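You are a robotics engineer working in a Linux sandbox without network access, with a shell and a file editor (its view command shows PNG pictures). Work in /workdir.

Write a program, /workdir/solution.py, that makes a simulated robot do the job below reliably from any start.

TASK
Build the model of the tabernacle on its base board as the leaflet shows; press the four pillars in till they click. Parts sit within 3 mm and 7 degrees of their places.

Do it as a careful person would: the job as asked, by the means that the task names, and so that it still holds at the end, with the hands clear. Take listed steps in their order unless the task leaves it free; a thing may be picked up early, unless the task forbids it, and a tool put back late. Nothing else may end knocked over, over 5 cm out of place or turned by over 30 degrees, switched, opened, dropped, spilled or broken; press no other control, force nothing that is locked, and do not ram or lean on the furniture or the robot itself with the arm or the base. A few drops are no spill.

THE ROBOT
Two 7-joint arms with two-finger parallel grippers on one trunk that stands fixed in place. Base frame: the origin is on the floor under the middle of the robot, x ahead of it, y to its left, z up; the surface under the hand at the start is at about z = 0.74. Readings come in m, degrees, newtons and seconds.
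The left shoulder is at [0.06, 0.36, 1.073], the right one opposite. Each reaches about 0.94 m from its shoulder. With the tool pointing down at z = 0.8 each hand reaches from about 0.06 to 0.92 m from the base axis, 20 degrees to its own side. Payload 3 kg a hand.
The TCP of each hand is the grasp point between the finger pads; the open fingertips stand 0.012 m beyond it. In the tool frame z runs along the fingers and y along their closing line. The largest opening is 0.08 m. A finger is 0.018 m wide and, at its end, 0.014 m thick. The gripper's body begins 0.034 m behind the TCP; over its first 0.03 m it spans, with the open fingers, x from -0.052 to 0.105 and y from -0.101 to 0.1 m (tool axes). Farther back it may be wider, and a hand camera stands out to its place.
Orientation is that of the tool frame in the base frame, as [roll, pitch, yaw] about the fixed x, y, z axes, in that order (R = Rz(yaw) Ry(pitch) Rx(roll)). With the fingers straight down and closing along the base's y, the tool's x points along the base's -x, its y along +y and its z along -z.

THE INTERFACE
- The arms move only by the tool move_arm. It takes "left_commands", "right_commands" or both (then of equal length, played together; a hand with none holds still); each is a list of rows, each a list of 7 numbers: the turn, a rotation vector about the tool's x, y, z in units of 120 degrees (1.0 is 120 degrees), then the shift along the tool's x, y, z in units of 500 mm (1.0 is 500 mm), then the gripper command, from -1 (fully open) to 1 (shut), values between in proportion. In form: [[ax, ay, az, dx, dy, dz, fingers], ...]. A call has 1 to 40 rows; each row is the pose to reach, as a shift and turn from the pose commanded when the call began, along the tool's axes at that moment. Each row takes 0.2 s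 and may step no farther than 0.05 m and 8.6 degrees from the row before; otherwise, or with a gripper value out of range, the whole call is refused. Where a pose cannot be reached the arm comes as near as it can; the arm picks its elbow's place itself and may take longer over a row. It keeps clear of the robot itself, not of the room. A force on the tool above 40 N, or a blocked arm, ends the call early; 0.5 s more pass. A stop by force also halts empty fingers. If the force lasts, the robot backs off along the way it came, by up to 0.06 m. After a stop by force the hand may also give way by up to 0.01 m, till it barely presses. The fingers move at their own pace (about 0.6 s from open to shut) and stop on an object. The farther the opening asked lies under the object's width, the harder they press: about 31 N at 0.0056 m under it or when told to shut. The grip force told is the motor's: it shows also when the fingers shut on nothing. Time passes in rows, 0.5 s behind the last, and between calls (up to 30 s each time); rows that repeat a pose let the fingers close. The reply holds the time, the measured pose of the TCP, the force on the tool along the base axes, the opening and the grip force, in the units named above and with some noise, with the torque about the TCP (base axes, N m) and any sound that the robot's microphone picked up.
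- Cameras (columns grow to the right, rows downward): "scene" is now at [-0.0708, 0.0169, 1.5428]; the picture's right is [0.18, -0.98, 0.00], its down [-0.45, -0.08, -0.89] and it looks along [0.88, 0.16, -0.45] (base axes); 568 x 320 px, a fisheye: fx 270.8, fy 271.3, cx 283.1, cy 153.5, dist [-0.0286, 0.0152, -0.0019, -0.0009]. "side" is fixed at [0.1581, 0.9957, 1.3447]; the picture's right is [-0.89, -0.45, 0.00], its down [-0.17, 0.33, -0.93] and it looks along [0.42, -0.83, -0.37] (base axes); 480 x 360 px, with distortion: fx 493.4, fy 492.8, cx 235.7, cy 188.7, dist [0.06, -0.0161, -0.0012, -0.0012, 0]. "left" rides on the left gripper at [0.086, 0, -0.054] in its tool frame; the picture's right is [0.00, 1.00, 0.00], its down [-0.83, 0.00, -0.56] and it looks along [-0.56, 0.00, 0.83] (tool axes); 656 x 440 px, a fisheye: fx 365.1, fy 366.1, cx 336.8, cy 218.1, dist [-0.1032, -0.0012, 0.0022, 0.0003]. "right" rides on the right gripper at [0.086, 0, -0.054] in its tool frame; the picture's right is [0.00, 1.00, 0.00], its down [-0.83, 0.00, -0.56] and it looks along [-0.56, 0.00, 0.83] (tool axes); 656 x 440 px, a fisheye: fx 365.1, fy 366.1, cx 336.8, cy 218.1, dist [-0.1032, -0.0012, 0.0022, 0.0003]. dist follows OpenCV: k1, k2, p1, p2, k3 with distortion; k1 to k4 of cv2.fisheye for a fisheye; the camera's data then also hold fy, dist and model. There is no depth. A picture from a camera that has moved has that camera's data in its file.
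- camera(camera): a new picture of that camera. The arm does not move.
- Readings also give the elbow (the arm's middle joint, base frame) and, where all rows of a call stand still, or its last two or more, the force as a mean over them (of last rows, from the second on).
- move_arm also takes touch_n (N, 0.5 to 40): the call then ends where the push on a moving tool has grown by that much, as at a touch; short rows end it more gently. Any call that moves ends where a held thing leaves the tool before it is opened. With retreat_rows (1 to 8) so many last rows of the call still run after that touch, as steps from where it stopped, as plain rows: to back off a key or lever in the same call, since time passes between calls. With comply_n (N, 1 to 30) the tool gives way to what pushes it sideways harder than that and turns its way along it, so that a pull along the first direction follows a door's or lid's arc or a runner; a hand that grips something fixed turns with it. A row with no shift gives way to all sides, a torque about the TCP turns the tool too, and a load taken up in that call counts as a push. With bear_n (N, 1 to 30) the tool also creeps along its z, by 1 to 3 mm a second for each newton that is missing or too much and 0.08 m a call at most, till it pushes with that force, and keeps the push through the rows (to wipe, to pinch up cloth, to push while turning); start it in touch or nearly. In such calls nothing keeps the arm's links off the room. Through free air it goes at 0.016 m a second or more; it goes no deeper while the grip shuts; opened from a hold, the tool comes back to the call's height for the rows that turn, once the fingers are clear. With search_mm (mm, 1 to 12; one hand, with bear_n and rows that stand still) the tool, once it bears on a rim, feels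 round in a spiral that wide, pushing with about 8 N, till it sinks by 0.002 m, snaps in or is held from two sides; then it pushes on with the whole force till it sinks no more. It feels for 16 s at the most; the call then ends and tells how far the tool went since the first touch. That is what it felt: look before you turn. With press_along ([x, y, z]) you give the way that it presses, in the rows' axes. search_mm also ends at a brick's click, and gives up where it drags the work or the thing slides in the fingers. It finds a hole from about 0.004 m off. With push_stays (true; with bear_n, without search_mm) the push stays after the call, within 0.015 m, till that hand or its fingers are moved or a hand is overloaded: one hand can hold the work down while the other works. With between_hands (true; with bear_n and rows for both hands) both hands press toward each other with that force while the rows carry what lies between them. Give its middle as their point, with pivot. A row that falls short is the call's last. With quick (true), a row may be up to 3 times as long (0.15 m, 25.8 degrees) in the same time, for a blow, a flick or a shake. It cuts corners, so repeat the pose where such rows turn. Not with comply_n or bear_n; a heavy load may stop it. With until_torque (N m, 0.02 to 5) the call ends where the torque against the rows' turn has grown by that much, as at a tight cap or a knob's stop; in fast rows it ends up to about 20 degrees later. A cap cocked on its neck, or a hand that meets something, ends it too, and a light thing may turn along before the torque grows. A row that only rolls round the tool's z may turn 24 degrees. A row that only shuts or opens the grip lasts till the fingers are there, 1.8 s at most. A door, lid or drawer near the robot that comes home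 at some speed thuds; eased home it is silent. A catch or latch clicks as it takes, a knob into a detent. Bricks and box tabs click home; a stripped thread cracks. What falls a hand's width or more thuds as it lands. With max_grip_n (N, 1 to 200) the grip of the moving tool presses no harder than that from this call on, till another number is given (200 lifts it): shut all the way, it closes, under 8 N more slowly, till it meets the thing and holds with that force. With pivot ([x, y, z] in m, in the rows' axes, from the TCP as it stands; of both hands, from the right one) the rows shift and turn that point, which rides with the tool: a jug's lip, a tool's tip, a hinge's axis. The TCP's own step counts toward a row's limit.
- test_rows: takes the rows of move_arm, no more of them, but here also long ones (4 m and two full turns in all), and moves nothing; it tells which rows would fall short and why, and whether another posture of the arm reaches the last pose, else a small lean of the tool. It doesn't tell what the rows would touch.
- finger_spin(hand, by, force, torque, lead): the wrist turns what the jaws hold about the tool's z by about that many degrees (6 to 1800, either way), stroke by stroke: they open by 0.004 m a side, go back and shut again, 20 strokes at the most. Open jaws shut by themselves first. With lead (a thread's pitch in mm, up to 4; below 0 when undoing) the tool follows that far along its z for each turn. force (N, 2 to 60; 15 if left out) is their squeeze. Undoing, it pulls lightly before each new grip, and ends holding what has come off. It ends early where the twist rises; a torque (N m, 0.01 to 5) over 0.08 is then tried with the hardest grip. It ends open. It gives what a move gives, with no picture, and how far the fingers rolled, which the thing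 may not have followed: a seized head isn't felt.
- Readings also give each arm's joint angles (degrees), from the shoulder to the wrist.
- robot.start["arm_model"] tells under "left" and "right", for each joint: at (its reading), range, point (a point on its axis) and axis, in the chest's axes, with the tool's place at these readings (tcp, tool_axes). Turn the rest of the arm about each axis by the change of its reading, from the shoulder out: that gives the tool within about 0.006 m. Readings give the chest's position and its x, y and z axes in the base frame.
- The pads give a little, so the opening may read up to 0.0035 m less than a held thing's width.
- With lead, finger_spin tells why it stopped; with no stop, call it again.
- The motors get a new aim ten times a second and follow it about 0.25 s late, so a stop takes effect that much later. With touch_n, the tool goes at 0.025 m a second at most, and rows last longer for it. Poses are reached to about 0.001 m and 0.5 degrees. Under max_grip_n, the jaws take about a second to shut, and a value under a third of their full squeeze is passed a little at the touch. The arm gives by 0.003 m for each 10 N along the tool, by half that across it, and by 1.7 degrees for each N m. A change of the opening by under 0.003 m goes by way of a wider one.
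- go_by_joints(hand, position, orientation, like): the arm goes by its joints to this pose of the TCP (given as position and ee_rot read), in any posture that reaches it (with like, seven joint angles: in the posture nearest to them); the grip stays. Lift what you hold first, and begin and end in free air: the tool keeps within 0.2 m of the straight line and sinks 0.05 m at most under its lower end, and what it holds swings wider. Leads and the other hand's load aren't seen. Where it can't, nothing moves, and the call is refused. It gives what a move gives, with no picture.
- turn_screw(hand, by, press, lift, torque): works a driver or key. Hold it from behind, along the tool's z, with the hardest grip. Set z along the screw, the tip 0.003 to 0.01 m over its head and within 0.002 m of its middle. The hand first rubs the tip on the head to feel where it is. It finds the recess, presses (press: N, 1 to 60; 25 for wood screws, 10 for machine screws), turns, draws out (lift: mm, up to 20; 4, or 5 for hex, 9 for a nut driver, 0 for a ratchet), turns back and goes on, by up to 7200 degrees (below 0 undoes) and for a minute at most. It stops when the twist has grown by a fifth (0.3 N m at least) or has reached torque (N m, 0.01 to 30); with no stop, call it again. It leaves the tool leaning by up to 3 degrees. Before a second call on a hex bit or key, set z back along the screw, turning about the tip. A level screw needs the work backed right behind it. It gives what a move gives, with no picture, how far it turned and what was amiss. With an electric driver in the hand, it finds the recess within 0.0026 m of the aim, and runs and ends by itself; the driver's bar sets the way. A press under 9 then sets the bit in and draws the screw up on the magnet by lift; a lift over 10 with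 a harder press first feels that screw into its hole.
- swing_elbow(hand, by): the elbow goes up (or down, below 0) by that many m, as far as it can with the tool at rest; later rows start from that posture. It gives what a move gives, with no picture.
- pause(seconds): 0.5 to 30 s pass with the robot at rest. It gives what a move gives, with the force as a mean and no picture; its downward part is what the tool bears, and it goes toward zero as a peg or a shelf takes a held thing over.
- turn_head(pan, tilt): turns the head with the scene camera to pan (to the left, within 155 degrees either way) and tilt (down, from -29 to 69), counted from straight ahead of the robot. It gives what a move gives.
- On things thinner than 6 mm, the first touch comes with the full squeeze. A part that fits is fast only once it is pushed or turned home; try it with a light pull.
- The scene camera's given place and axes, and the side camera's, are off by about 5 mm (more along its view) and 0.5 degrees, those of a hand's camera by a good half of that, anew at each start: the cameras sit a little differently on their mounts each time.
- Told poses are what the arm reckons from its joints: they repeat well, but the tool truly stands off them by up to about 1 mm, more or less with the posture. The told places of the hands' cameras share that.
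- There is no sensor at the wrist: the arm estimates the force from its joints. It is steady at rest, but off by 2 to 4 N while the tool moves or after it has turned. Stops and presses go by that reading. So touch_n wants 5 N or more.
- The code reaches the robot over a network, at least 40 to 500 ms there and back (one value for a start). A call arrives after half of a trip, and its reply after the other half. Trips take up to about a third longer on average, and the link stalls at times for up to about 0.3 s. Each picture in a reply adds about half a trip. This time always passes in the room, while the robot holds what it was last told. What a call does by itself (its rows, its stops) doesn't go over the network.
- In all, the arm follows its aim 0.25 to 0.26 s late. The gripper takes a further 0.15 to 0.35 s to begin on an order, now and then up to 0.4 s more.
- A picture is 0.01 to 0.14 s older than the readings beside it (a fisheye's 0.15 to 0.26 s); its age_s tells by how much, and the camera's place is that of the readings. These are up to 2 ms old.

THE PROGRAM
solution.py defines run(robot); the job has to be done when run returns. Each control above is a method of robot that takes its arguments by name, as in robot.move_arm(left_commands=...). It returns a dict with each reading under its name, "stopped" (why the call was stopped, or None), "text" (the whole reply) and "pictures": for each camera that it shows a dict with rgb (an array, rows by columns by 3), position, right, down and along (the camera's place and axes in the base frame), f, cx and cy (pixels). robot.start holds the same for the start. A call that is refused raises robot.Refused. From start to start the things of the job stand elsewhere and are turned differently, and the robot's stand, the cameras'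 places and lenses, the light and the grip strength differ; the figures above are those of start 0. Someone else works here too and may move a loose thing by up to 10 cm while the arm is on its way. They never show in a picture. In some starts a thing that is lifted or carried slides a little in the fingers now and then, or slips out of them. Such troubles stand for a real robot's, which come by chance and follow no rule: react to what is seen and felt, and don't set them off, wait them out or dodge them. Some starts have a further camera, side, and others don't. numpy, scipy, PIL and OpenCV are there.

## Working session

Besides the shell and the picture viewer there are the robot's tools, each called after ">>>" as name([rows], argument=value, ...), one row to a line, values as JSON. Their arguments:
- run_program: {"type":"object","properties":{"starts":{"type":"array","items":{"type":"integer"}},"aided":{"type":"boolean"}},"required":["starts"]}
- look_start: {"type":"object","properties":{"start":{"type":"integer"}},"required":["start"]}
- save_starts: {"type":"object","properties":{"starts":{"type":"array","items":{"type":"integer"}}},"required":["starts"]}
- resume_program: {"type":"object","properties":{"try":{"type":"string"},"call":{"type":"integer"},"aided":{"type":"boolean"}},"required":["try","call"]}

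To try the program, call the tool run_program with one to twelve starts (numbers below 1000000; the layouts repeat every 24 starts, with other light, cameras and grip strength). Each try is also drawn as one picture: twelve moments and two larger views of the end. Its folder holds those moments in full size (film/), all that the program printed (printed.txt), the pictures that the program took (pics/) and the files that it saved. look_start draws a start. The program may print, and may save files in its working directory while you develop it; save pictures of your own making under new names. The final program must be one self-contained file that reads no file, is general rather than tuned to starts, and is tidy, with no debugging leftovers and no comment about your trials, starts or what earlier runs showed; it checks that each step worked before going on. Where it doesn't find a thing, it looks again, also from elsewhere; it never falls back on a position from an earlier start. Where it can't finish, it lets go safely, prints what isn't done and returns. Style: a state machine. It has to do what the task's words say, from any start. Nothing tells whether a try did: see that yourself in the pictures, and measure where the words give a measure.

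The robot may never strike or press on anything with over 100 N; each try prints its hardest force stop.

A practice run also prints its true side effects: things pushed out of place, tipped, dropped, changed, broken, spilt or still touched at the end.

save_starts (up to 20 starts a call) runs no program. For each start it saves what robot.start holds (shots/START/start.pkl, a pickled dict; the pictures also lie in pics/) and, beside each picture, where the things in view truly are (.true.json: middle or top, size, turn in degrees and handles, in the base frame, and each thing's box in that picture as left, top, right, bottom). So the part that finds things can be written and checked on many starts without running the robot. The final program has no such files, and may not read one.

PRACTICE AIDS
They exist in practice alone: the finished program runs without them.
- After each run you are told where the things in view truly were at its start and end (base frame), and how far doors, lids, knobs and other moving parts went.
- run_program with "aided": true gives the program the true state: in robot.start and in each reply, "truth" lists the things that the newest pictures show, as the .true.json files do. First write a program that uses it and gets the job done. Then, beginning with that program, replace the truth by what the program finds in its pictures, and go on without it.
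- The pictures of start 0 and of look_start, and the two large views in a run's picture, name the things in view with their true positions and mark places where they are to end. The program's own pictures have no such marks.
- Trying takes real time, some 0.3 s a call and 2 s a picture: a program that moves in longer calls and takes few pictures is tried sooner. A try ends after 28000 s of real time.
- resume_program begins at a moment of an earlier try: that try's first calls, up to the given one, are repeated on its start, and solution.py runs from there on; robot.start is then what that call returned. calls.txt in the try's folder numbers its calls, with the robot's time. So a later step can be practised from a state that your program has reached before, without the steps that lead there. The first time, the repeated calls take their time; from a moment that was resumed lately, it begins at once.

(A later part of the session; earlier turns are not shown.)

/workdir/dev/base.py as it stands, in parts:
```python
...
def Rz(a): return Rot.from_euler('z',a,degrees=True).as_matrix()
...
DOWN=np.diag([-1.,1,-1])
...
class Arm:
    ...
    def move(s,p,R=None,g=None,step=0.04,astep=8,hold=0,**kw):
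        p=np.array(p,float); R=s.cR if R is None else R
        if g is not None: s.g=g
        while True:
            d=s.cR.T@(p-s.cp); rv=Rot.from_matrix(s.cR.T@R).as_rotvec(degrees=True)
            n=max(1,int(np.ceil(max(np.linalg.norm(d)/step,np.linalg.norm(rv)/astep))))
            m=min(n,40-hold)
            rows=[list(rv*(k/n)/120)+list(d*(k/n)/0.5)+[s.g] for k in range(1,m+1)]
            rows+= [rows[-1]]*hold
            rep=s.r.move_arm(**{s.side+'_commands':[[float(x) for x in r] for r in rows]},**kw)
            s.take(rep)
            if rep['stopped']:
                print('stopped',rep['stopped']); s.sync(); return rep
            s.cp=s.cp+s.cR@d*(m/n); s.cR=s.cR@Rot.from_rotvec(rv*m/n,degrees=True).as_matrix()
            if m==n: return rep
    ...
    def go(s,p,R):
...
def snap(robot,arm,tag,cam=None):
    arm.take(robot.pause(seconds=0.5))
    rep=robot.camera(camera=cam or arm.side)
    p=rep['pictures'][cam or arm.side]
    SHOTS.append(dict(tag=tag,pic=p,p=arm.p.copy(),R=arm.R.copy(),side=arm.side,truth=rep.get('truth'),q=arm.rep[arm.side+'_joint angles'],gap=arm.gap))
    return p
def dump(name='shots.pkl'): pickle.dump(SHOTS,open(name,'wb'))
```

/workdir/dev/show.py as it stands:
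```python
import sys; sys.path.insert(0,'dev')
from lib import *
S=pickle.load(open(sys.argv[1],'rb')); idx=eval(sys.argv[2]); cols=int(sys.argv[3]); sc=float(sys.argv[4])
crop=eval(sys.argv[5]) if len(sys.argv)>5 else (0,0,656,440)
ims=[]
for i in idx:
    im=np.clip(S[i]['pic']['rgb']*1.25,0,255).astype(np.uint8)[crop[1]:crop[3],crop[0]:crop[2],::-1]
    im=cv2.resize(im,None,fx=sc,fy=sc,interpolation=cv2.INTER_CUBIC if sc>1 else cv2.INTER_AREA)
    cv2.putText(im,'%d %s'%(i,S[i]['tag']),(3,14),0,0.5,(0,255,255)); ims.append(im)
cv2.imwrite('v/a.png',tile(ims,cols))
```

>>> run_program(starts=[15], aided=true)

```text
start 15: the program ran to its end; ended at 60 s after 45 calls; force stops 0; side effects: none; picture: runs/009_start15/film.png
truly, at the start (base frame, m): model base board middle [0.76, -0.167, 0.755], turned -90.0 degrees; model ark middle [0.612, -0.133, 0.752], turned 93.0 degrees; winged ark lid middle [0.564, -0.229, 0.753], turned 142.0 degrees; incense altar middle [0.584, -0.277, 0.757], turned -140.0 degrees; showbread table middle [0.576, -0.35, 0.756], turned 100.0 degrees; seven-branched lampstand middle [0.55, -0.116, 0.764], turned 50.0 degrees; laver foot middle [0.643, 0.001, 0.753], turned 175.0 degrees; laver basin middle [0.632, -0.298, 0.749], turned -100.0 degrees; bronze altar middle [0.597, -0.457, 0.757], turned 104.0 degrees; fire grate middle [0.628, -0.191, 0.754], turned -53.0 degrees; end wall panel middle [0.67, 0.105, 0.783], turned -93.0 degrees; short wall panel middle [0.6, 0.108, 0.783], turned -93.0 degrees; short wall panel middle [0.705, 0.103, 0.783], turned -93.0 degrees; long wall panel middle [0.635, 0.107, 0.783], turned -93.0 degrees; long wall panel middle [0.74, 0.102, 0.783], turned -93.0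 degrees; purple veil panel middle [0.775, 0.1, 0.78], turned -93.0 degrees
truly, at the end (base frame, m): model base board middle [0.742, -0.167, 0.755], turned -90.0 degrees; model ark middle [0.612, -0.133, 0.752], turned 93.0 degrees; winged ark lid middle [0.564, -0.229, 0.753], turned 142.0 degrees; incense altar middle [0.584, -0.277, 0.757], turned -140.0 degrees; showbread table middle [0.576, -0.35, 0.756], turned 100.0 degrees; seven-branched lampstand middle [0.55, -0.116, 0.764], turned 50.0 degrees; laver foot middle [0.643, 0.001, 0.753], turned 175.0 degrees; laver basin middle [0.632, -0.298, 0.749], turned -100.0 degrees; bronze altar middle [0.597, -0.457, 0.757], turned 104.0 degrees; fire grate middle [0.628, -0.191, 0.754], turned -53.0 degrees; end wall panel middle [0.611, 0.107, 0.783], turned -93.0 degrees; short wall panel middle [0.541, 0.111, 0.783], turned -93.0 degrees; short wall panel middle [0.645, 0.106, 0.783], turned -93.0 degrees; long wall panel middle [0.578, 0.109, 0.783], turned -93.0 degrees; long wall panel middle [0.681, 0.104, 0.783], turned -93.0 degrees; purple veil panel middle [0.713, 0.102, 0.781], turned -93.0 degrees
down t11.2 [ 714.1 -162.4  774.7] F [-0.2 -0.2  1.6] gap 22.3 grip 0.1 []
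shut t12.5 [ 714.  -162.4  774.7] F [-0.7 -0.2  1.5] gap 12.9 grip 35.1 []
drag t15.4 [ 711.  -162.4  775. ] F [ 2.7 -0.5  1.1] gap 12.9 grip 34.9 []
drag t17.1 [ 705.1 -162.5  774.8] F [ 5.3  0.  -0.2] gap 12.9 grip 34.8 []
drag t18.7 [ 700.  -162.7  775. ] F [ 5.5  0.6 -1. ] gap 12.9 grip 35.5 []
drag t20.3 [ 695.9 -162.5  775. ] F [ 1.3 -0.9  0.2] gap 12.9 grip 35.1 []
down t36.7 [600.2 108.1 800.1] F [ 0.2  0.6 -1.7] gap 16.3 grip 0.1 []
shut t39.2 [600.2 108.1 800.2] F [ 0.4  0.  -2. ] gap 4.4 grip 34.8 []
pull t42.6 [580.1 108.9 800.3] F [ 0.  -0.7 -1.2] gap 4.4 grip 35.7 []
pull t44.6 [561.  110.2 800.3] F [ 2.1 -2.4 -1.3] gap 4.4 grip 35.9 []
pull t46.6 [540.8 110.8 800.6] F [ 2.4 -1.5 -0.9] gap 4.4 grip 34.7 []
lift t50.0 [540.  111.2 830.2] F [ 0.7 -2.2 -2.6] gap 4.4 grip 35.0 []
lift t52.3 [539.7 111.7 879.2] F [ 1.5 -1.6 -0.8] gap 4.4 grip 35.1 []
stopped stopped in row 5 (left hand): the force on the tool changed by as much as was asked; the commanded pose now lies on the row's line, as far along as the tool got
back t56.4 [540.1 111.  800.4] F [-0.8 -2.  -1. ] gap 4.4 grip 34.9 ['stopped in row 5 (left hand): the force on the tool changed by as much']
```

```bash
cd /workdir
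cat > dev/e6.py <<'EOF'
def heard(r): return [l for l in r['text'].split('\n') if l.startswith(('heard','stopped')) and 'as was asked' not in l]
def G(gap): return 1-2*gap/0.08
SPEC={'incense altar':(14,20,0),'showbread table':(18,20,0),'model ark':(18,22,90),'bronze altar':(40,20,0),'laver basin':(32,15,0),'laver foot':(18,15,0),'fire grate':(16,19,0),'winged ark lid':(18,15,90),'seven-branched lampstand':(14,19,0)}
def run(robot):
    R=Arm(robot,'right'); L=Arm(robot,'left')
    L.go([0.5,0.4,1.05],DOWN)
    def truth(n):
        rep=robot.camera(camera='right'); return ([t for t in rep['truth'] if t['name']==n]+[None])[0]
    T={t['name']:t for t in robot.start['truth']}
    todo=[n for n in SPEC if n in T and T[n]['centre'][0]<0.72 and -0.36<T[n]['centre'][1]<-0.03][:4]
    for n in todo*2:
        w,z,dy=SPEC[n]; t=T[n]
        for k in range(3):
            c=np.array(t['centre'][:2]+[0.74]); yaw=(t['yaw']+dy+90)%180-90
            R.go(c+[0,0,0.13],Rz(yaw)@DOWN); R.move(c+[0,0,0.06],g=G((w+12)/1e3))
            t2=truth(n)
            if t2 is None: print(n,'unseen'); break
            d=np.array(t2['centre'])-t['centre']; t=t2
            if np.linalg.norm(d)<0.002: break
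            print('MOVED',n,d*1e3,'t',R.rep['t']); R.move(c+[0,0,0.13])
        if t['tilt']>5: print(n,'is tipped'); continue
        R.move(c+[0,0,z/1e3],step=0.01); log=[]
        if R.rep['stopped']: R.move(c+[0,0,0.13]); continue
        def note(): log.append('%.1f%s'%(R.gap*1e3,heard(R.rep) or ''))
        R.move(R.cp,g=1); note(); snap(robot,R,n)
        R.move(c+[0,0,z/1e3+0.015],step=0.005); note()
        R.move(c+[0,0,0.13]); note()
        R.go([0.72,-0.2,0.88],DOWN); note(); R.go(c+[0,0,0.13],Rz(yaw)@DOWN); note()
        R.move(c+[0,0,z/1e3+0.015]); note(); snap(robot,R,n)
        R.move(c+[0,0,z/1e3-0.003],step=0.005,touch_n=6); dz=(R.p[2]-0.74)*1e3-z
        R.move(R.cp,g=G((w+12)/1e3)); R.move(c+[0,0,0.08]); t2=truth(n) or t
        print(n[:12],log,'dz %.1f'%dz,(np.array(t2['centre'])-t['centre'])*1e3,t2['yaw']-t['yaw'],t2['tilt']); T[n]=t2
        R.move(c+[0,0,0.13])
    dump()
EOF
cat dev/base.py dev/e6.py | sed "s/print('stopped',rep\['stopped'\]); s.sync(); return rep/s.sync(); return rep/" > solution.py
```

```text
(no output)
```

>>> run_program(starts=[24,25,26,27,28,29], aided=true)

```text
start 24: the program ran to its end; ended at 125 s after 115 calls; force stops 0; side effects: none; picture: runs/010_start24/film.png
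truly, at the start (base frame, m): model base board middle [0.755, -0.108, 0.755], turned -90.0 degrees; model ark middle [0.616, 0.153, 0.752], turned 39.0 degrees; winged ark lid middle [0.691, -0.37, 0.753], turned 150.0 degrees; incense altar middle [0.599, -0.239, 0.757], turned 27.0 degrees; showbread table middle [0.639, -0.458, 0.756], turned 73.0 degrees; seven-branched lampstand middle [0.576, -0.084, 0.764], turned -27.0 degrees; laver foot middle [0.928, 0.254, 0.753], turned 10.0 degrees; laver basin middle [0.763, -0.443, 0.749], turned -139.0 degrees; bronze altar middle [0.63, -0.169, 0.757], turned -167.0 degrees; fire grate middle [0.842, -0.477, 0.754], turned 120.0 degrees; end wall panel middle [0.771, 0.156, 0.783], turned -91.0 degrees; short wall panel middle [0.701, 0.157, 0.783], turned -91.0 degrees; short wall panel middle [0.806, 0.155, 0.783], turned -91.0 degrees; long wall panel middle [0.736, 0.156, 0.783], turned -91.0 degrees; long wall panel middle [0.841, 0.154, 0.783], turned -91.0 degrees; purple veil panel middle [0.876, 0.154, 0.78], turned -91.0 degrees
truly, at the end (base frame, m): model base board middle [0.755, -0.108, 0.755], turned -90.0 degrees; model ark middle [0.616, 0.153, 0.752], turned 39.0 degrees; winged ark lid middle [0.691, -0.37, 0.753], turned 150.0 degrees; incense altar middle [0.598, -0.239, 0.757], turned 27.0 degrees; showbread table middle [0.639, -0.458, 0.756], turned 73.0 degrees; seven-branched lampstand middle [0.577, -0.084, 0.764], turned -27.0 degrees; laver foot middle [0.928, 0.254, 0.753], turned 10.0 degrees; laver basin middle [0.763, -0.443, 0.749], turned -139.0 degrees; bronze altar middle [0.63, -0.169, 0.757], turned -167.0 degrees; fire grate middle [0.842, -0.477, 0.754], turned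 120.0 degrees; end wall panel middle [0.771, 0.156, 0.783], turned -91.0 degrees; short wall panel middle [0.701, 0.157, 0.783], turned -91.0 degrees; short wall panel middle [0.806, 0.155, 0.783], turned -91.0 degrees; long wall panel middle [0.736, 0.156, 0.783], turned -91.0 degrees; long wall panel middle [0.841, 0.154, 0.783], turned -91.0 degrees; purple veil panel middle [0.876, 0.154, 0.78], turned -91.0 degrees
incense alta ['13.7', '13.7', '13.7', '13.7', '13.7', '13.7'] dz 0.0 [-1.  0.  0.] 0.0 0
bronze altar ['39.8', '39.8', '39.8', '39.8', '39.8', '39.8'] dz 0.3 [0. 0. 0.] 0.0 0
seven-branch ['13.1', '13.1', '13.1', '13.1', '13.1', '13.1'] dz -0.3 [0. 0. 0.] 0.0 0
incense alta ['13.7', '13.7', '13.7', '13.7', '13.7', '13.7'] dz 0.2 [0. 0. 0.] 0.0 0
bronze altar ['39.8', '39.8', '39.8', '39.8', '39.8', '39.8'] dz 0.4 [0. 0. 0.] 0.0 0
seven-branch ['13.1', '13.1', '13.1', '13.1', '13.1', '13.1'] dz 0.1 [1. 0. 0.] 0.0 0

start 25: the program ran to its end; ended at 128 s after 119 calls; force stops 0; side effects: none; picture: runs/010_start25/film.png
truly, at the start (base frame, m): model base board middle [0.755, -0.158, 0.755], turned -90.0 degrees; model ark middle [0.623, -0.406, 0.752], turned 69.0 degrees; winged ark lid middle [0.629, -0.221, 0.753], turned 68.0 degrees; incense altar middle [0.624, -0.089, 0.757], turned -25.0 degrees; showbread table middle [0.816, -0.473, 0.756], turned 0.0 degrees; seven-branched lampstand middle [0.559, -0.164, 0.764], turned 136.0 degrees; laver foot middle [0.607, 0.053, 0.753], turned -48.0 degrees; laver basin middle [0.573, -0.538, 0.749], turned 21.0 degrees; bronze altar middle [0.742, -0.488, 0.757], turned 162.0 degrees; fire grate middle [0.769, -0.41, 0.754], turned -142.0 degrees; end wall panel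 middle [0.738, 0.125, 0.783], turned -98.0 degrees; short wall panel middle [0.668, 0.134, 0.783], turned -98.0 degrees; short wall panel middle [0.772, 0.12, 0.783], turned -98.0 degrees; long wall panel middle [0.703, 0.129, 0.783], turned -98.0 degrees; long wall panel middle [0.807, 0.115, 0.783], turned -98.0 degrees; purple veil panel middle [0.842, 0.111, 0.78], turned -98.0 degrees
truly, at the end (base frame, m): model base board middle [0.755, -0.158, 0.755], turned -90.0 degrees; model ark middle [0.623, -0.406, 0.752], turned 69.0 degrees; winged ark lid middle [0.65, -0.133, 0.753], turned 68.0 degrees; incense altar middle [0.623, -0.09, 0.757], turned -25.0 degrees; showbread table middle [0.816, -0.473, 0.756], turned 0.0 degrees; seven-branched lampstand middle [0.558, -0.164, 0.764], turned 136.0 degrees; laver foot middle [0.607, 0.053, 0.753], turned -48.0 degrees; laver basin middle [0.573, -0.538, 0.749], turned 21.0 degrees; bronze altar middle [0.742, -0.488, 0.757], turned 162.0 degrees; fire grate middle [0.769, -0.41, 0.754], turned -142.0 degrees; end wall panel middle [0.738, 0.125, 0.783], turned -98.0 degrees; short wall panel middle [0.668, 0.134, 0.783], turned -98.0 degrees; short wall panel middle [0.772, 0.12, 0.783], turned -98.0 degrees; long wall panel middle [0.703, 0.129, 0.783], turned -98.0 degrees; long wall panel middle [0.807, 0.115, 0.783], turned -98.0 degrees; purple veil panel middle [0.842, 0.111, 0.78], turned -98.0 degrees
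incense alta ['13.6', '13.6', '13.6', '13.6', '13.6', '13.6'] dz 0.0 [-1.  0.  0.] 0.0 0
winged ark l ['17.2', '17.2', '17.2', '17.2', '17.2', '17.2'] dz 0.0 [-1. -1.  0.] 0.0 0
seven-branch ['13.2', '13.2', '13.2', '13.2', '13.2', '13.2'] dz -0.6 [-1.  0.  0.] 0.0 0
incense alta ['13.6', '13.6', '13.6', '13.6', '13.6', '13.6'] dz -0.1 [ 0. -1.  0.] 0.0 0
MOVED winged ark lid [23. 90.  0.] t 86.5
winged ark l ['17.2', '17.2', '17.2', '17.2', '17.2', '17.2'] dz 0.0 [-1. -1.  0.] 0.0 0
seven-branch ['13.2', '13.2', '13.2', '13.2', '13.2', '13.2'] dz 0.2 [0. 0. 0.] 0.0 0

start 26: the program ran to its end; ended at 232 s after 153 calls; force stops 0; side effects: none; picture: runs/010_start26/film.png
truly, at the start (base frame, m): model base board middle [0.798, -0.198, 0.755], turned -89.0 degrees; model ark middle [0.621, -0.156, 0.752], turned 151.0 degrees; winged ark lid middle [0.657, -0.102, 0.753], turned 94.0 degrees; incense altar middle [0.669, -0.306, 0.757], turned -87.0 degrees; showbread table middle [0.627, -0.258, 0.756], turned -177.0 degrees; seven-branched lampstand middle [0.682, -0.037, 0.764], turned 55.0 degrees; laver foot middle [0.625, -0.012, 0.753], turned 116.0 degrees; laver basin middle [0.805, -0.58, 0.749], turned -13.0 degrees; bronze altar middle [0.796, -0.472, 0.757], turned 134.0 degrees; fire grate middle [0.676, -0.532, 0.754], turned -80.0 degrees; end wall panel middle [0.731, 0.081, 0.783], turned -83.0 degrees; short wall panel middle [0.662, 0.073, 0.783], turned -83.0 degrees; short wall panel middle [0.766, 0.085, 0.783], turned -83.0 degrees; long wall panel middle [0.697, 0.077, 0.783], turned -83.0 degrees; long wall panel middle [0.801, 0.089, 0.783], turned -83.0 degrees; purple veil panel middle [0.836, 0.093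, 0.78], turned -83.0 degrees
truly, at the end (base frame, m): model base board middle [0.798, -0.198, 0.755], turned -89.0 degrees; model ark middle [0.62, -0.157, 0.752], turned 151.0 degrees; winged ark lid middle [0.657, -0.103, 0.753], turned 95.0 degrees; incense altar middle [0.669, -0.306, 0.757], turned -87.0 degrees; showbread table middle [0.626, -0.258, 0.756], turned -177.0 degrees; seven-branched lampstand middle [0.682, -0.037, 0.764], turned 55.0 degrees; laver foot middle [0.625, -0.012, 0.753], turned 116.0 degrees; laver basin middle [0.805, -0.58, 0.749], turned -13.0 degrees; bronze altar middle [0.796, -0.472, 0.757], turned 134.0 degrees; fire grate middle [0.676, -0.532, 0.754], turned -80.0 degrees; end wall panel middle [0.731, 0.081, 0.783], turned -83.0 degrees; short wall panel middle [0.662, 0.073, 0.783], turned -83.0 degrees; short wall panel middle [0.766, 0.085, 0.783], turned -83.0 degrees; long wall panel middle [0.697, 0.077, 0.783], turned -83.0 degrees; long wall panel middle [0.801, 0.089, 0.783], turned -83.0 degrees; purple veil panel middle [0.836, 0.093, 0.78], turned -83.0 degrees
incense alta ['13.7', '13.7', '13.7', '13.7', '13.7', '13.7'] dz -0.2 [0. 0. 0.] 0.0 0
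showbread ta ['17.3', '17.3', '17.3', '17.3', '17.3', '17.3'] dz 0.1 [0. 0. 0.] 0.0 0
model ark ['17.6', '17.6', '17.6', '17.6', '17.6', '17.6'] dz 1.7 [-1. -1.  0.] 0.0 0
winged ark l ['17.3', '17.3', '17.3', '17.3', '17.3', '17.3'] dz -0.2 [ 0. -1.  0.] 0.0 0
incense alta ['13.7', '13.7', '13.7', '13.7', '13.7', '13.7'] dz -0.2 [0. 0. 0.] 0.0 0
showbread ta ['17.3', '17.3', '17.3', '17.3', '17.3', '17.3'] dz 0.1 [-1.  0.  0.] 0.0 0
model ark ['17.6', '17.6', '17.6', '17.6', '17.6', '17.6'] dz 1.7 [0. 0. 0.] 0.0 0
winged ark l ['17.3', '17.3', '17.3', '17.3', '17.3', '17.3'] dz 0.1 [0. 0. 0.] 1.0 0

start 27: the program ran to its end; ended at 144 s after 115 calls; force stops 0; side effects: none; picture: runs/010_start27/film.png
truly, at the start (base frame, m): model base board middle [0.796, -0.106, 0.755], turned -92.0 degrees; model ark middle [0.62, 0.137, 0.752], turned 15.0 degrees; winged ark lid middle [0.837, -0.418, 0.753], turned -101.0 degrees; incense altar middle [0.664, 0.026, 0.757], turned 160.0 degrees; showbread table middle [0.647, -0.06, 0.756], turned -85.0 degrees; seven-branched lampstand middle [0.639, -0.189, 0.764], turned 26.0 degrees; laver foot middle [0.664, -0.114, 0.753], turned -74.0 degrees; laver basin middle [0.679, -0.484, 0.749], turned -1.0 degrees; bronze altar middle [0.785, -0.36, 0.757], turned -65.0 degrees; fire grate middle [0.743, -0.436, 0.754], turned -19.0 degrees; end wall panel middle [0.749, 0.193, 0.783], turned -90.0 degrees; short wall panel middle [0.679, 0.193, 0.783], turned -90.0 degrees; short wall panel middle [0.784, 0.193, 0.783], turned -90.0 degrees; long wall panel middle [0.714, 0.193, 0.783], turned -90.0 degrees; long wall panel middle [0.819, 0.194, 0.783], turned -90.0 degrees; purple veil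 panel middle [0.854, 0.194, 0.78], turned -90.0 degrees
truly, at the end (base frame, m): model base board middle [0.796, -0.106, 0.755], turned -92.0 degrees; model ark middle [0.62, 0.137, 0.752], turned 15.0 degrees; winged ark lid middle [0.837, -0.418, 0.753], turned -101.0 degrees; incense altar middle [0.664, 0.026, 0.757], turned 160.0 degrees; showbread table middle [0.647, -0.06, 0.756], turned -85.0 degrees; seven-branched lampstand middle [0.638, -0.187, 0.764], turned 26.0 degrees; laver foot middle [0.663, -0.114, 0.753], turned -74.0 degrees; laver basin middle [0.679, -0.484, 0.749], turned -1.0 degrees; bronze altar middle [0.785, -0.36, 0.757], turned -65.0 degrees; fire grate middle [0.743, -0.436, 0.754], turned -19.0 degrees; end wall panel middle [0.749, 0.193, 0.783], turned -90.0 degrees; short wall panel middle [0.679, 0.193, 0.783], turned -90.0 degrees; short wall panel middle [0.784, 0.193, 0.783], turned -90.0 degrees; long wall panel middle [0.714, 0.193, 0.783], turned -90.0 degrees; long wall panel middle [0.819, 0.194, 0.783], turned -90.0 degrees; purple veil panel middle [0.854, 0.194, 0.78], turned -90.0 degrees
showbread ta ['16.9', '16.9', '16.9', '16.9', '16.9', '16.9'] dz -0.2 [ 0. -1.  0.] 0.0 0
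laver foot ['16.5', '16.5', '16.5', '16.5', '16.5', '16.5'] dz -0.2 [-1.  0.  0.] 0.0 0
seven-branch ['13.0', '13.0', '13.0', '13.0', '13.0', '13.0'] dz 0.0 [0. 1. 0.] 0.0 0
showbread ta ['16.9', '16.9', '16.9', '16.9', '16.9', '16.9'] dz 0.0 [0. 1. 0.] 0.0 0
laver foot ['16.5', '16.5', '16.5', '16.5', '16.5', '16.5'] dz -0.4 [0. 0. 0.] 0.0 0
seven-branch ['13.0', '13.0', '13.0', '13.0', '13.0', '13.0'] dz 0.4 [-1.  1.  0.] 0.0 0

start 28: the program ran to its end; ended at 153 s after 123 calls; force stops 0; side effects: none; picture: runs/010_start28/film.png
truly, at the start (base frame, m): model base board middle [0.756, -0.157, 0.755], turned -87.0 degrees; model ark middle [0.623, -0.259, 0.752], turned 168.0 degrees; winged ark lid middle [0.603, -0.118, 0.753], turned 15.0 degrees; incense altar middle [0.611, -0.163, 0.757], turned 75.0 degrees; showbread table middle [0.628, -0.008, 0.756], turned 56.0 degrees; seven-branched lampstand middle [0.705, -0.427, 0.764], turned -96.0 degrees; laver foot middle [0.545, 0.126, 0.753], turned 84.0 degrees; laver basin middle [0.842, -0.535, 0.749], turned -110.0 degrees; bronze altar middle [0.804, -0.385, 0.757], turned -13.0 degrees; fire grate middle [0.79, -0.523, 0.754], turned -98.0 degrees; end wall panel middle [0.677, 0.138, 0.783], turned -93.0 degrees; short wall panel middle [0.607, 0.142, 0.783], turned -93.0 degrees; short wall panel middle [0.712, 0.136, 0.783], turned -93.0 degrees; long wall panel middle [0.642, 0.14, 0.783], turned -93.0 degrees; long wall panel middle [0.747, 0.134, 0.783], turned -93.0 degrees; purple veil panel middle [0.782, 0.132, 0.78], turned -93.0 degrees
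truly, at the end (base frame, m): model base board middle [0.756, -0.157, 0.755], turned -87.0 degrees; model ark middle [0.662, -0.204, 0.752], turned 164.0 degrees; winged ark lid middle [0.604, -0.118, 0.753], turned 16.0 degrees; incense altar middle [0.612, -0.163, 0.757], turned 75.0 degrees; showbread table middle [0.628, -0.008, 0.756], turned 56.0 degrees; seven-branched lampstand middle [0.705, -0.427, 0.764], turned -96.0 degrees; laver foot middle [0.545, 0.126, 0.753], turned 84.0 degrees; laver basin middle [0.842, -0.535, 0.749], turned -110.0 degrees; bronze altar middle [0.804, -0.385, 0.757], turned -13.0 degrees; fire grate middle [0.79, -0.523, 0.754], turned -98.0 degrees; end wall panel middle [0.677, 0.138, 0.783], turned -93.0 degrees; short wall panel middle [0.607, 0.142, 0.783], turned -93.0 degrees; short wall panel middle [0.712, 0.136, 0.783], turned -93.0 degrees; long wall panel middle [0.642, 0.14, 0.783], turned -93.0 degrees; long wall panel middle [0.747, 0.134, 0.783], turned -93.0 degrees; purple veil panel middle [0.782, 0.132, 0.78], turned -93.0 degrees
incense alta ['13.7', '13.7', '13.7', '13.7', '13.7', '13.7'] dz -0.3 [1. 0. 0.] 0.0 0
model ark ['17.5', '17.5', '17.5', '17.5', '17.5', '17.5'] dz 1.9 [ 0. -1.  0.] 0.0 0
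winged ark l ['17.2', '17.2', '17.2', '17.2', '17.2', '17.2'] dz 7.6 [1. 0. 0.] 1.0 0
incense alta ['13.7', '13.7', '13.7', '13.7', '13.7', '13.7'] dz 0.0 [0. 0. 0.] 0.0 0
MOVED model ark [28. 46.  1.] t 100.7
MOVED model ark [ 5.  9. -1.] t 103.9
stopped stopped (right hand): the held thing left the tool; the commanded pose is now the measured one
model ark ['17.0', '16.9', '16.9', '16.9', "0.0['heard: thud', 'stopped (right hand): the held thing left the tool; the commanded pose is now the measured one']", '0.0'] dz 15.4 [6. 1. 0.] -4.0 0
winged ark l ['17.2', '17.2', '17.2', '17.2', '17.2', '17.2'] dz -0.5 [0. 0. 0.] 0.0 0

start 29: the program ran to its end; ended at 150 s after 115 calls; force stops 0; side effects: none; picture: runs/010_start29/film.png
truly, at the start (base frame, m): model base board middle [0.755, -0.211, 0.755], turned -93.0 degrees; model ark middle [0.603, -0.189, 0.752], turned -154.0 degrees; winged ark lid middle [0.74, -0.521, 0.753], turned 118.0 degrees; incense altar middle [0.625, -0.296, 0.757], turned 81.0 degrees; showbread table middle [0.631, -0.119, 0.756], turned -108.0 degrees; seven-branched lampstand middle [0.627, -0.372, 0.764], turned -156.0 degrees; laver foot middle [0.668, 0.147, 0.753], turned -50.0 degrees; laver basin middle [0.842, -0.564, 0.749], turned 161.0 degrees; bronze altar middle [0.777, -0.459, 0.757], turned 78.0 degrees; fire grate middle [0.583, -0.603, 0.754], turned -104.0 degrees; end wall panel middle [0.638, 0.069, 0.783], turned -93.0 degrees; short wall panel middle [0.568, 0.073, 0.783], turned -93.0 degrees; short wall panel middle [0.673, 0.067, 0.783], turned -93.0 degrees; long wall panel middle [0.603, 0.071, 0.783], turned -93.0 degrees; long wall panel middle [0.708, 0.065, 0.783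], turned -93.0 degrees; purple veil panel middle [0.743, 0.063, 0.78], turned -93.0 degrees
truly, at the end (base frame, m): model base board middle [0.755, -0.211, 0.755], turned -93.0 degrees; model ark middle [0.604, -0.189, 0.752], turned -154.0 degrees; winged ark lid middle [0.74, -0.521, 0.753], turned 118.0 degrees; incense altar middle [0.625, -0.296, 0.757], turned 81.0 degrees; showbread table middle [0.629, -0.118, 0.756], turned -107.0 degrees; seven-branched lampstand middle [0.627, -0.372, 0.764], turned -156.0 degrees; laver foot middle [0.668, 0.147, 0.753], turned -50.0 degrees; laver basin middle [0.842, -0.564, 0.749], turned 161.0 degrees; bronze altar middle [0.777, -0.459, 0.757], turned 78.0 degrees; fire grate middle [0.583, -0.603, 0.754], turned -104.0 degrees; end wall panel middle [0.638, 0.069, 0.783], turned -93.0 degrees; short wall panel middle [0.568, 0.073, 0.783], turned -93.0 degrees; short wall panel middle [0.673, 0.067, 0.783], turned -93.0 degrees; long wall panel middle [0.603, 0.071, 0.783], turned -93.0 degrees; long wall panel middle [0.708, 0.065, 0.783], turned -93.0 degrees; purple veil panel middle [0.743, 0.063, 0.78], turned -93.0 degrees
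incense alta ['13.4', '13.4', '13.4', '13.4', '13.4', '13.4'] dz 0.0 [0. 0. 0.] 0.0 0
showbread ta ['17.0', '17.0', '17.0', '17.0', '17.0', '17.0'] dz 0.4 [-1.  0.  0.] 0.0 0
model ark ['17.5', '17.5', '17.5', '17.5', '17.5', '17.5'] dz 2.4 [0. 0. 0.] 0.0 0
incense alta ['13.7', '13.7', '13.7', '13.7', '13.7', '13.7'] dz 0.2 [0. 0. 0.] 0.0 0
showbread ta ['17.3', '17.3', '17.3', '17.3', '17.0', '17.0'] dz -0.1 [-1.  1.  0.] 1.0 0
model ark ['17.5', '17.5', '17.5', '17.5', '17.5', '17.5'] dz 1.9 [1. 0. 0.] 0.0 0
```

```bash
cd /workdir && python dev/show.py runs/010_start28/shots.pkl "[2,3,4,5,8,9]" 3 2.2 "(230,200,440,420)"; cat > dev/e7.py <<'EOF'
def heard(r): return [l[:50] for l in r['text'].split('\n') if l.startswith(('heard','stopped')) and 'as was asked' not in l]
def G(gap): return 1-2*gap/0.08
SPEC={'incense altar':(14,18,0),'showbread table':(18,17,0),'bronze altar':(40,17,0),'laver basin':(32,15,0),'laver foot':(18,15,0),'fire grate':(16,19,0),'winged ark lid':(18,15,90),'seven-branched lampstand':(14,19,0)}
def run(robot):
    R=Arm(robot,'right'); L=Arm(robot,'left')
    L.go([0.5,0.4,1.05],DOWN)
    def truth(n):
        rep=robot.camera(camera='right'); return ([t for t in rep['truth'] if t['name']==n]+[None])[0]
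    T={t['name']:t for t in robot.start['truth']}
    todo=[n for n in SPEC if n in T and T[n]['centre'][0]<0.72 and -0.4<T[n]['centre'][1]<-0.03]
    out=[]
    for i,n in enumerate((todo*20)[:20]):
        w,z,dy=SPEC[n]; t=T[n]
        if t['tilt']>5 or t['centre'][2]>0.77: continue
        for k in range(3):
            c=np.array(t['centre'][:2]+[0.74]); yaw=(t['yaw']+dy+90)%180-90
            R.go(c+[0,0,0.09],Rz(yaw)@DOWN); R.move(c+[0,0,0.06],g=G((w+12)/1e3))
            t2=truth(n)
            if t2 is None: break
            d=np.array(t2['centre'])-t['centre']; t=t2
            if np.linalg.norm(d)<0.003: break
            out.append('%d MOVED %s %s'%(i,n[:8],d*1e3)); R.move(c+[0,0,0.09])
        R.move(c+[0,0,z/1e3],step=0.01); log=[]
        if R.rep['stopped']: R.move(c+[0,0,0.09]); continue
        R.move(R.cp,g=1); g0=R.gap; t0=R.rep['t']; ev=[]
        for k,d in enumerate([(0,0,0.01),(0,0,0.03),(0,0,0.07),(0,0.06,0.07),(0,-0.06,0.07),(0.06,-0.06,0.07),(0,0,0.07),(0,0,0.04),(0,0,0.018)]):
            R.move(c+[0,0,z/1e3]+d,step=0.02)
            if abs(R.gap-g0)>0.00015 or heard(R.rep):
                ev.append('leg%d t%.1f gap %.1f>%.1f %s p%s'%(k,R.rep['t']-t0,g0*1e3,R.gap*1e3,heard(R.rep),((R.p-c)*1e3).round())); g0=R.gap
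                if R.gap<0.002: break
        if R.gap>0.002:
            R.move(c+[0,0,z/1e3-0.003],step=0.005,touch_n=6); dz=(R.p[2]-0.74)*1e3-z
        else: dz=99
        R.move(R.cp,g=G((w+12)/1e3)); R.move(R.cp+[0,0,0.07])
        if ev or abs(dz)>1:
            t2=truth(n) or t; T[n]=t2
            out.append('%d %s %s dz %.1f d%s yaw %.0f tilt %s'%(i,n[:8],ev,dz,(np.array(t2['centre'])-t['centre'])*1e3,t2['yaw']-t['yaw'],t2['tilt']))
        else: T[n]=t
    open('out.txt','w').write('\n'.join(out)+'\n')
EOF
cat dev/base.py dev/e7.py | sed "s/print('stopped',rep\['stopped'\]); s.sync(); return rep/s.sync(); return rep/" > solution.py
```

```text
(no output)
```

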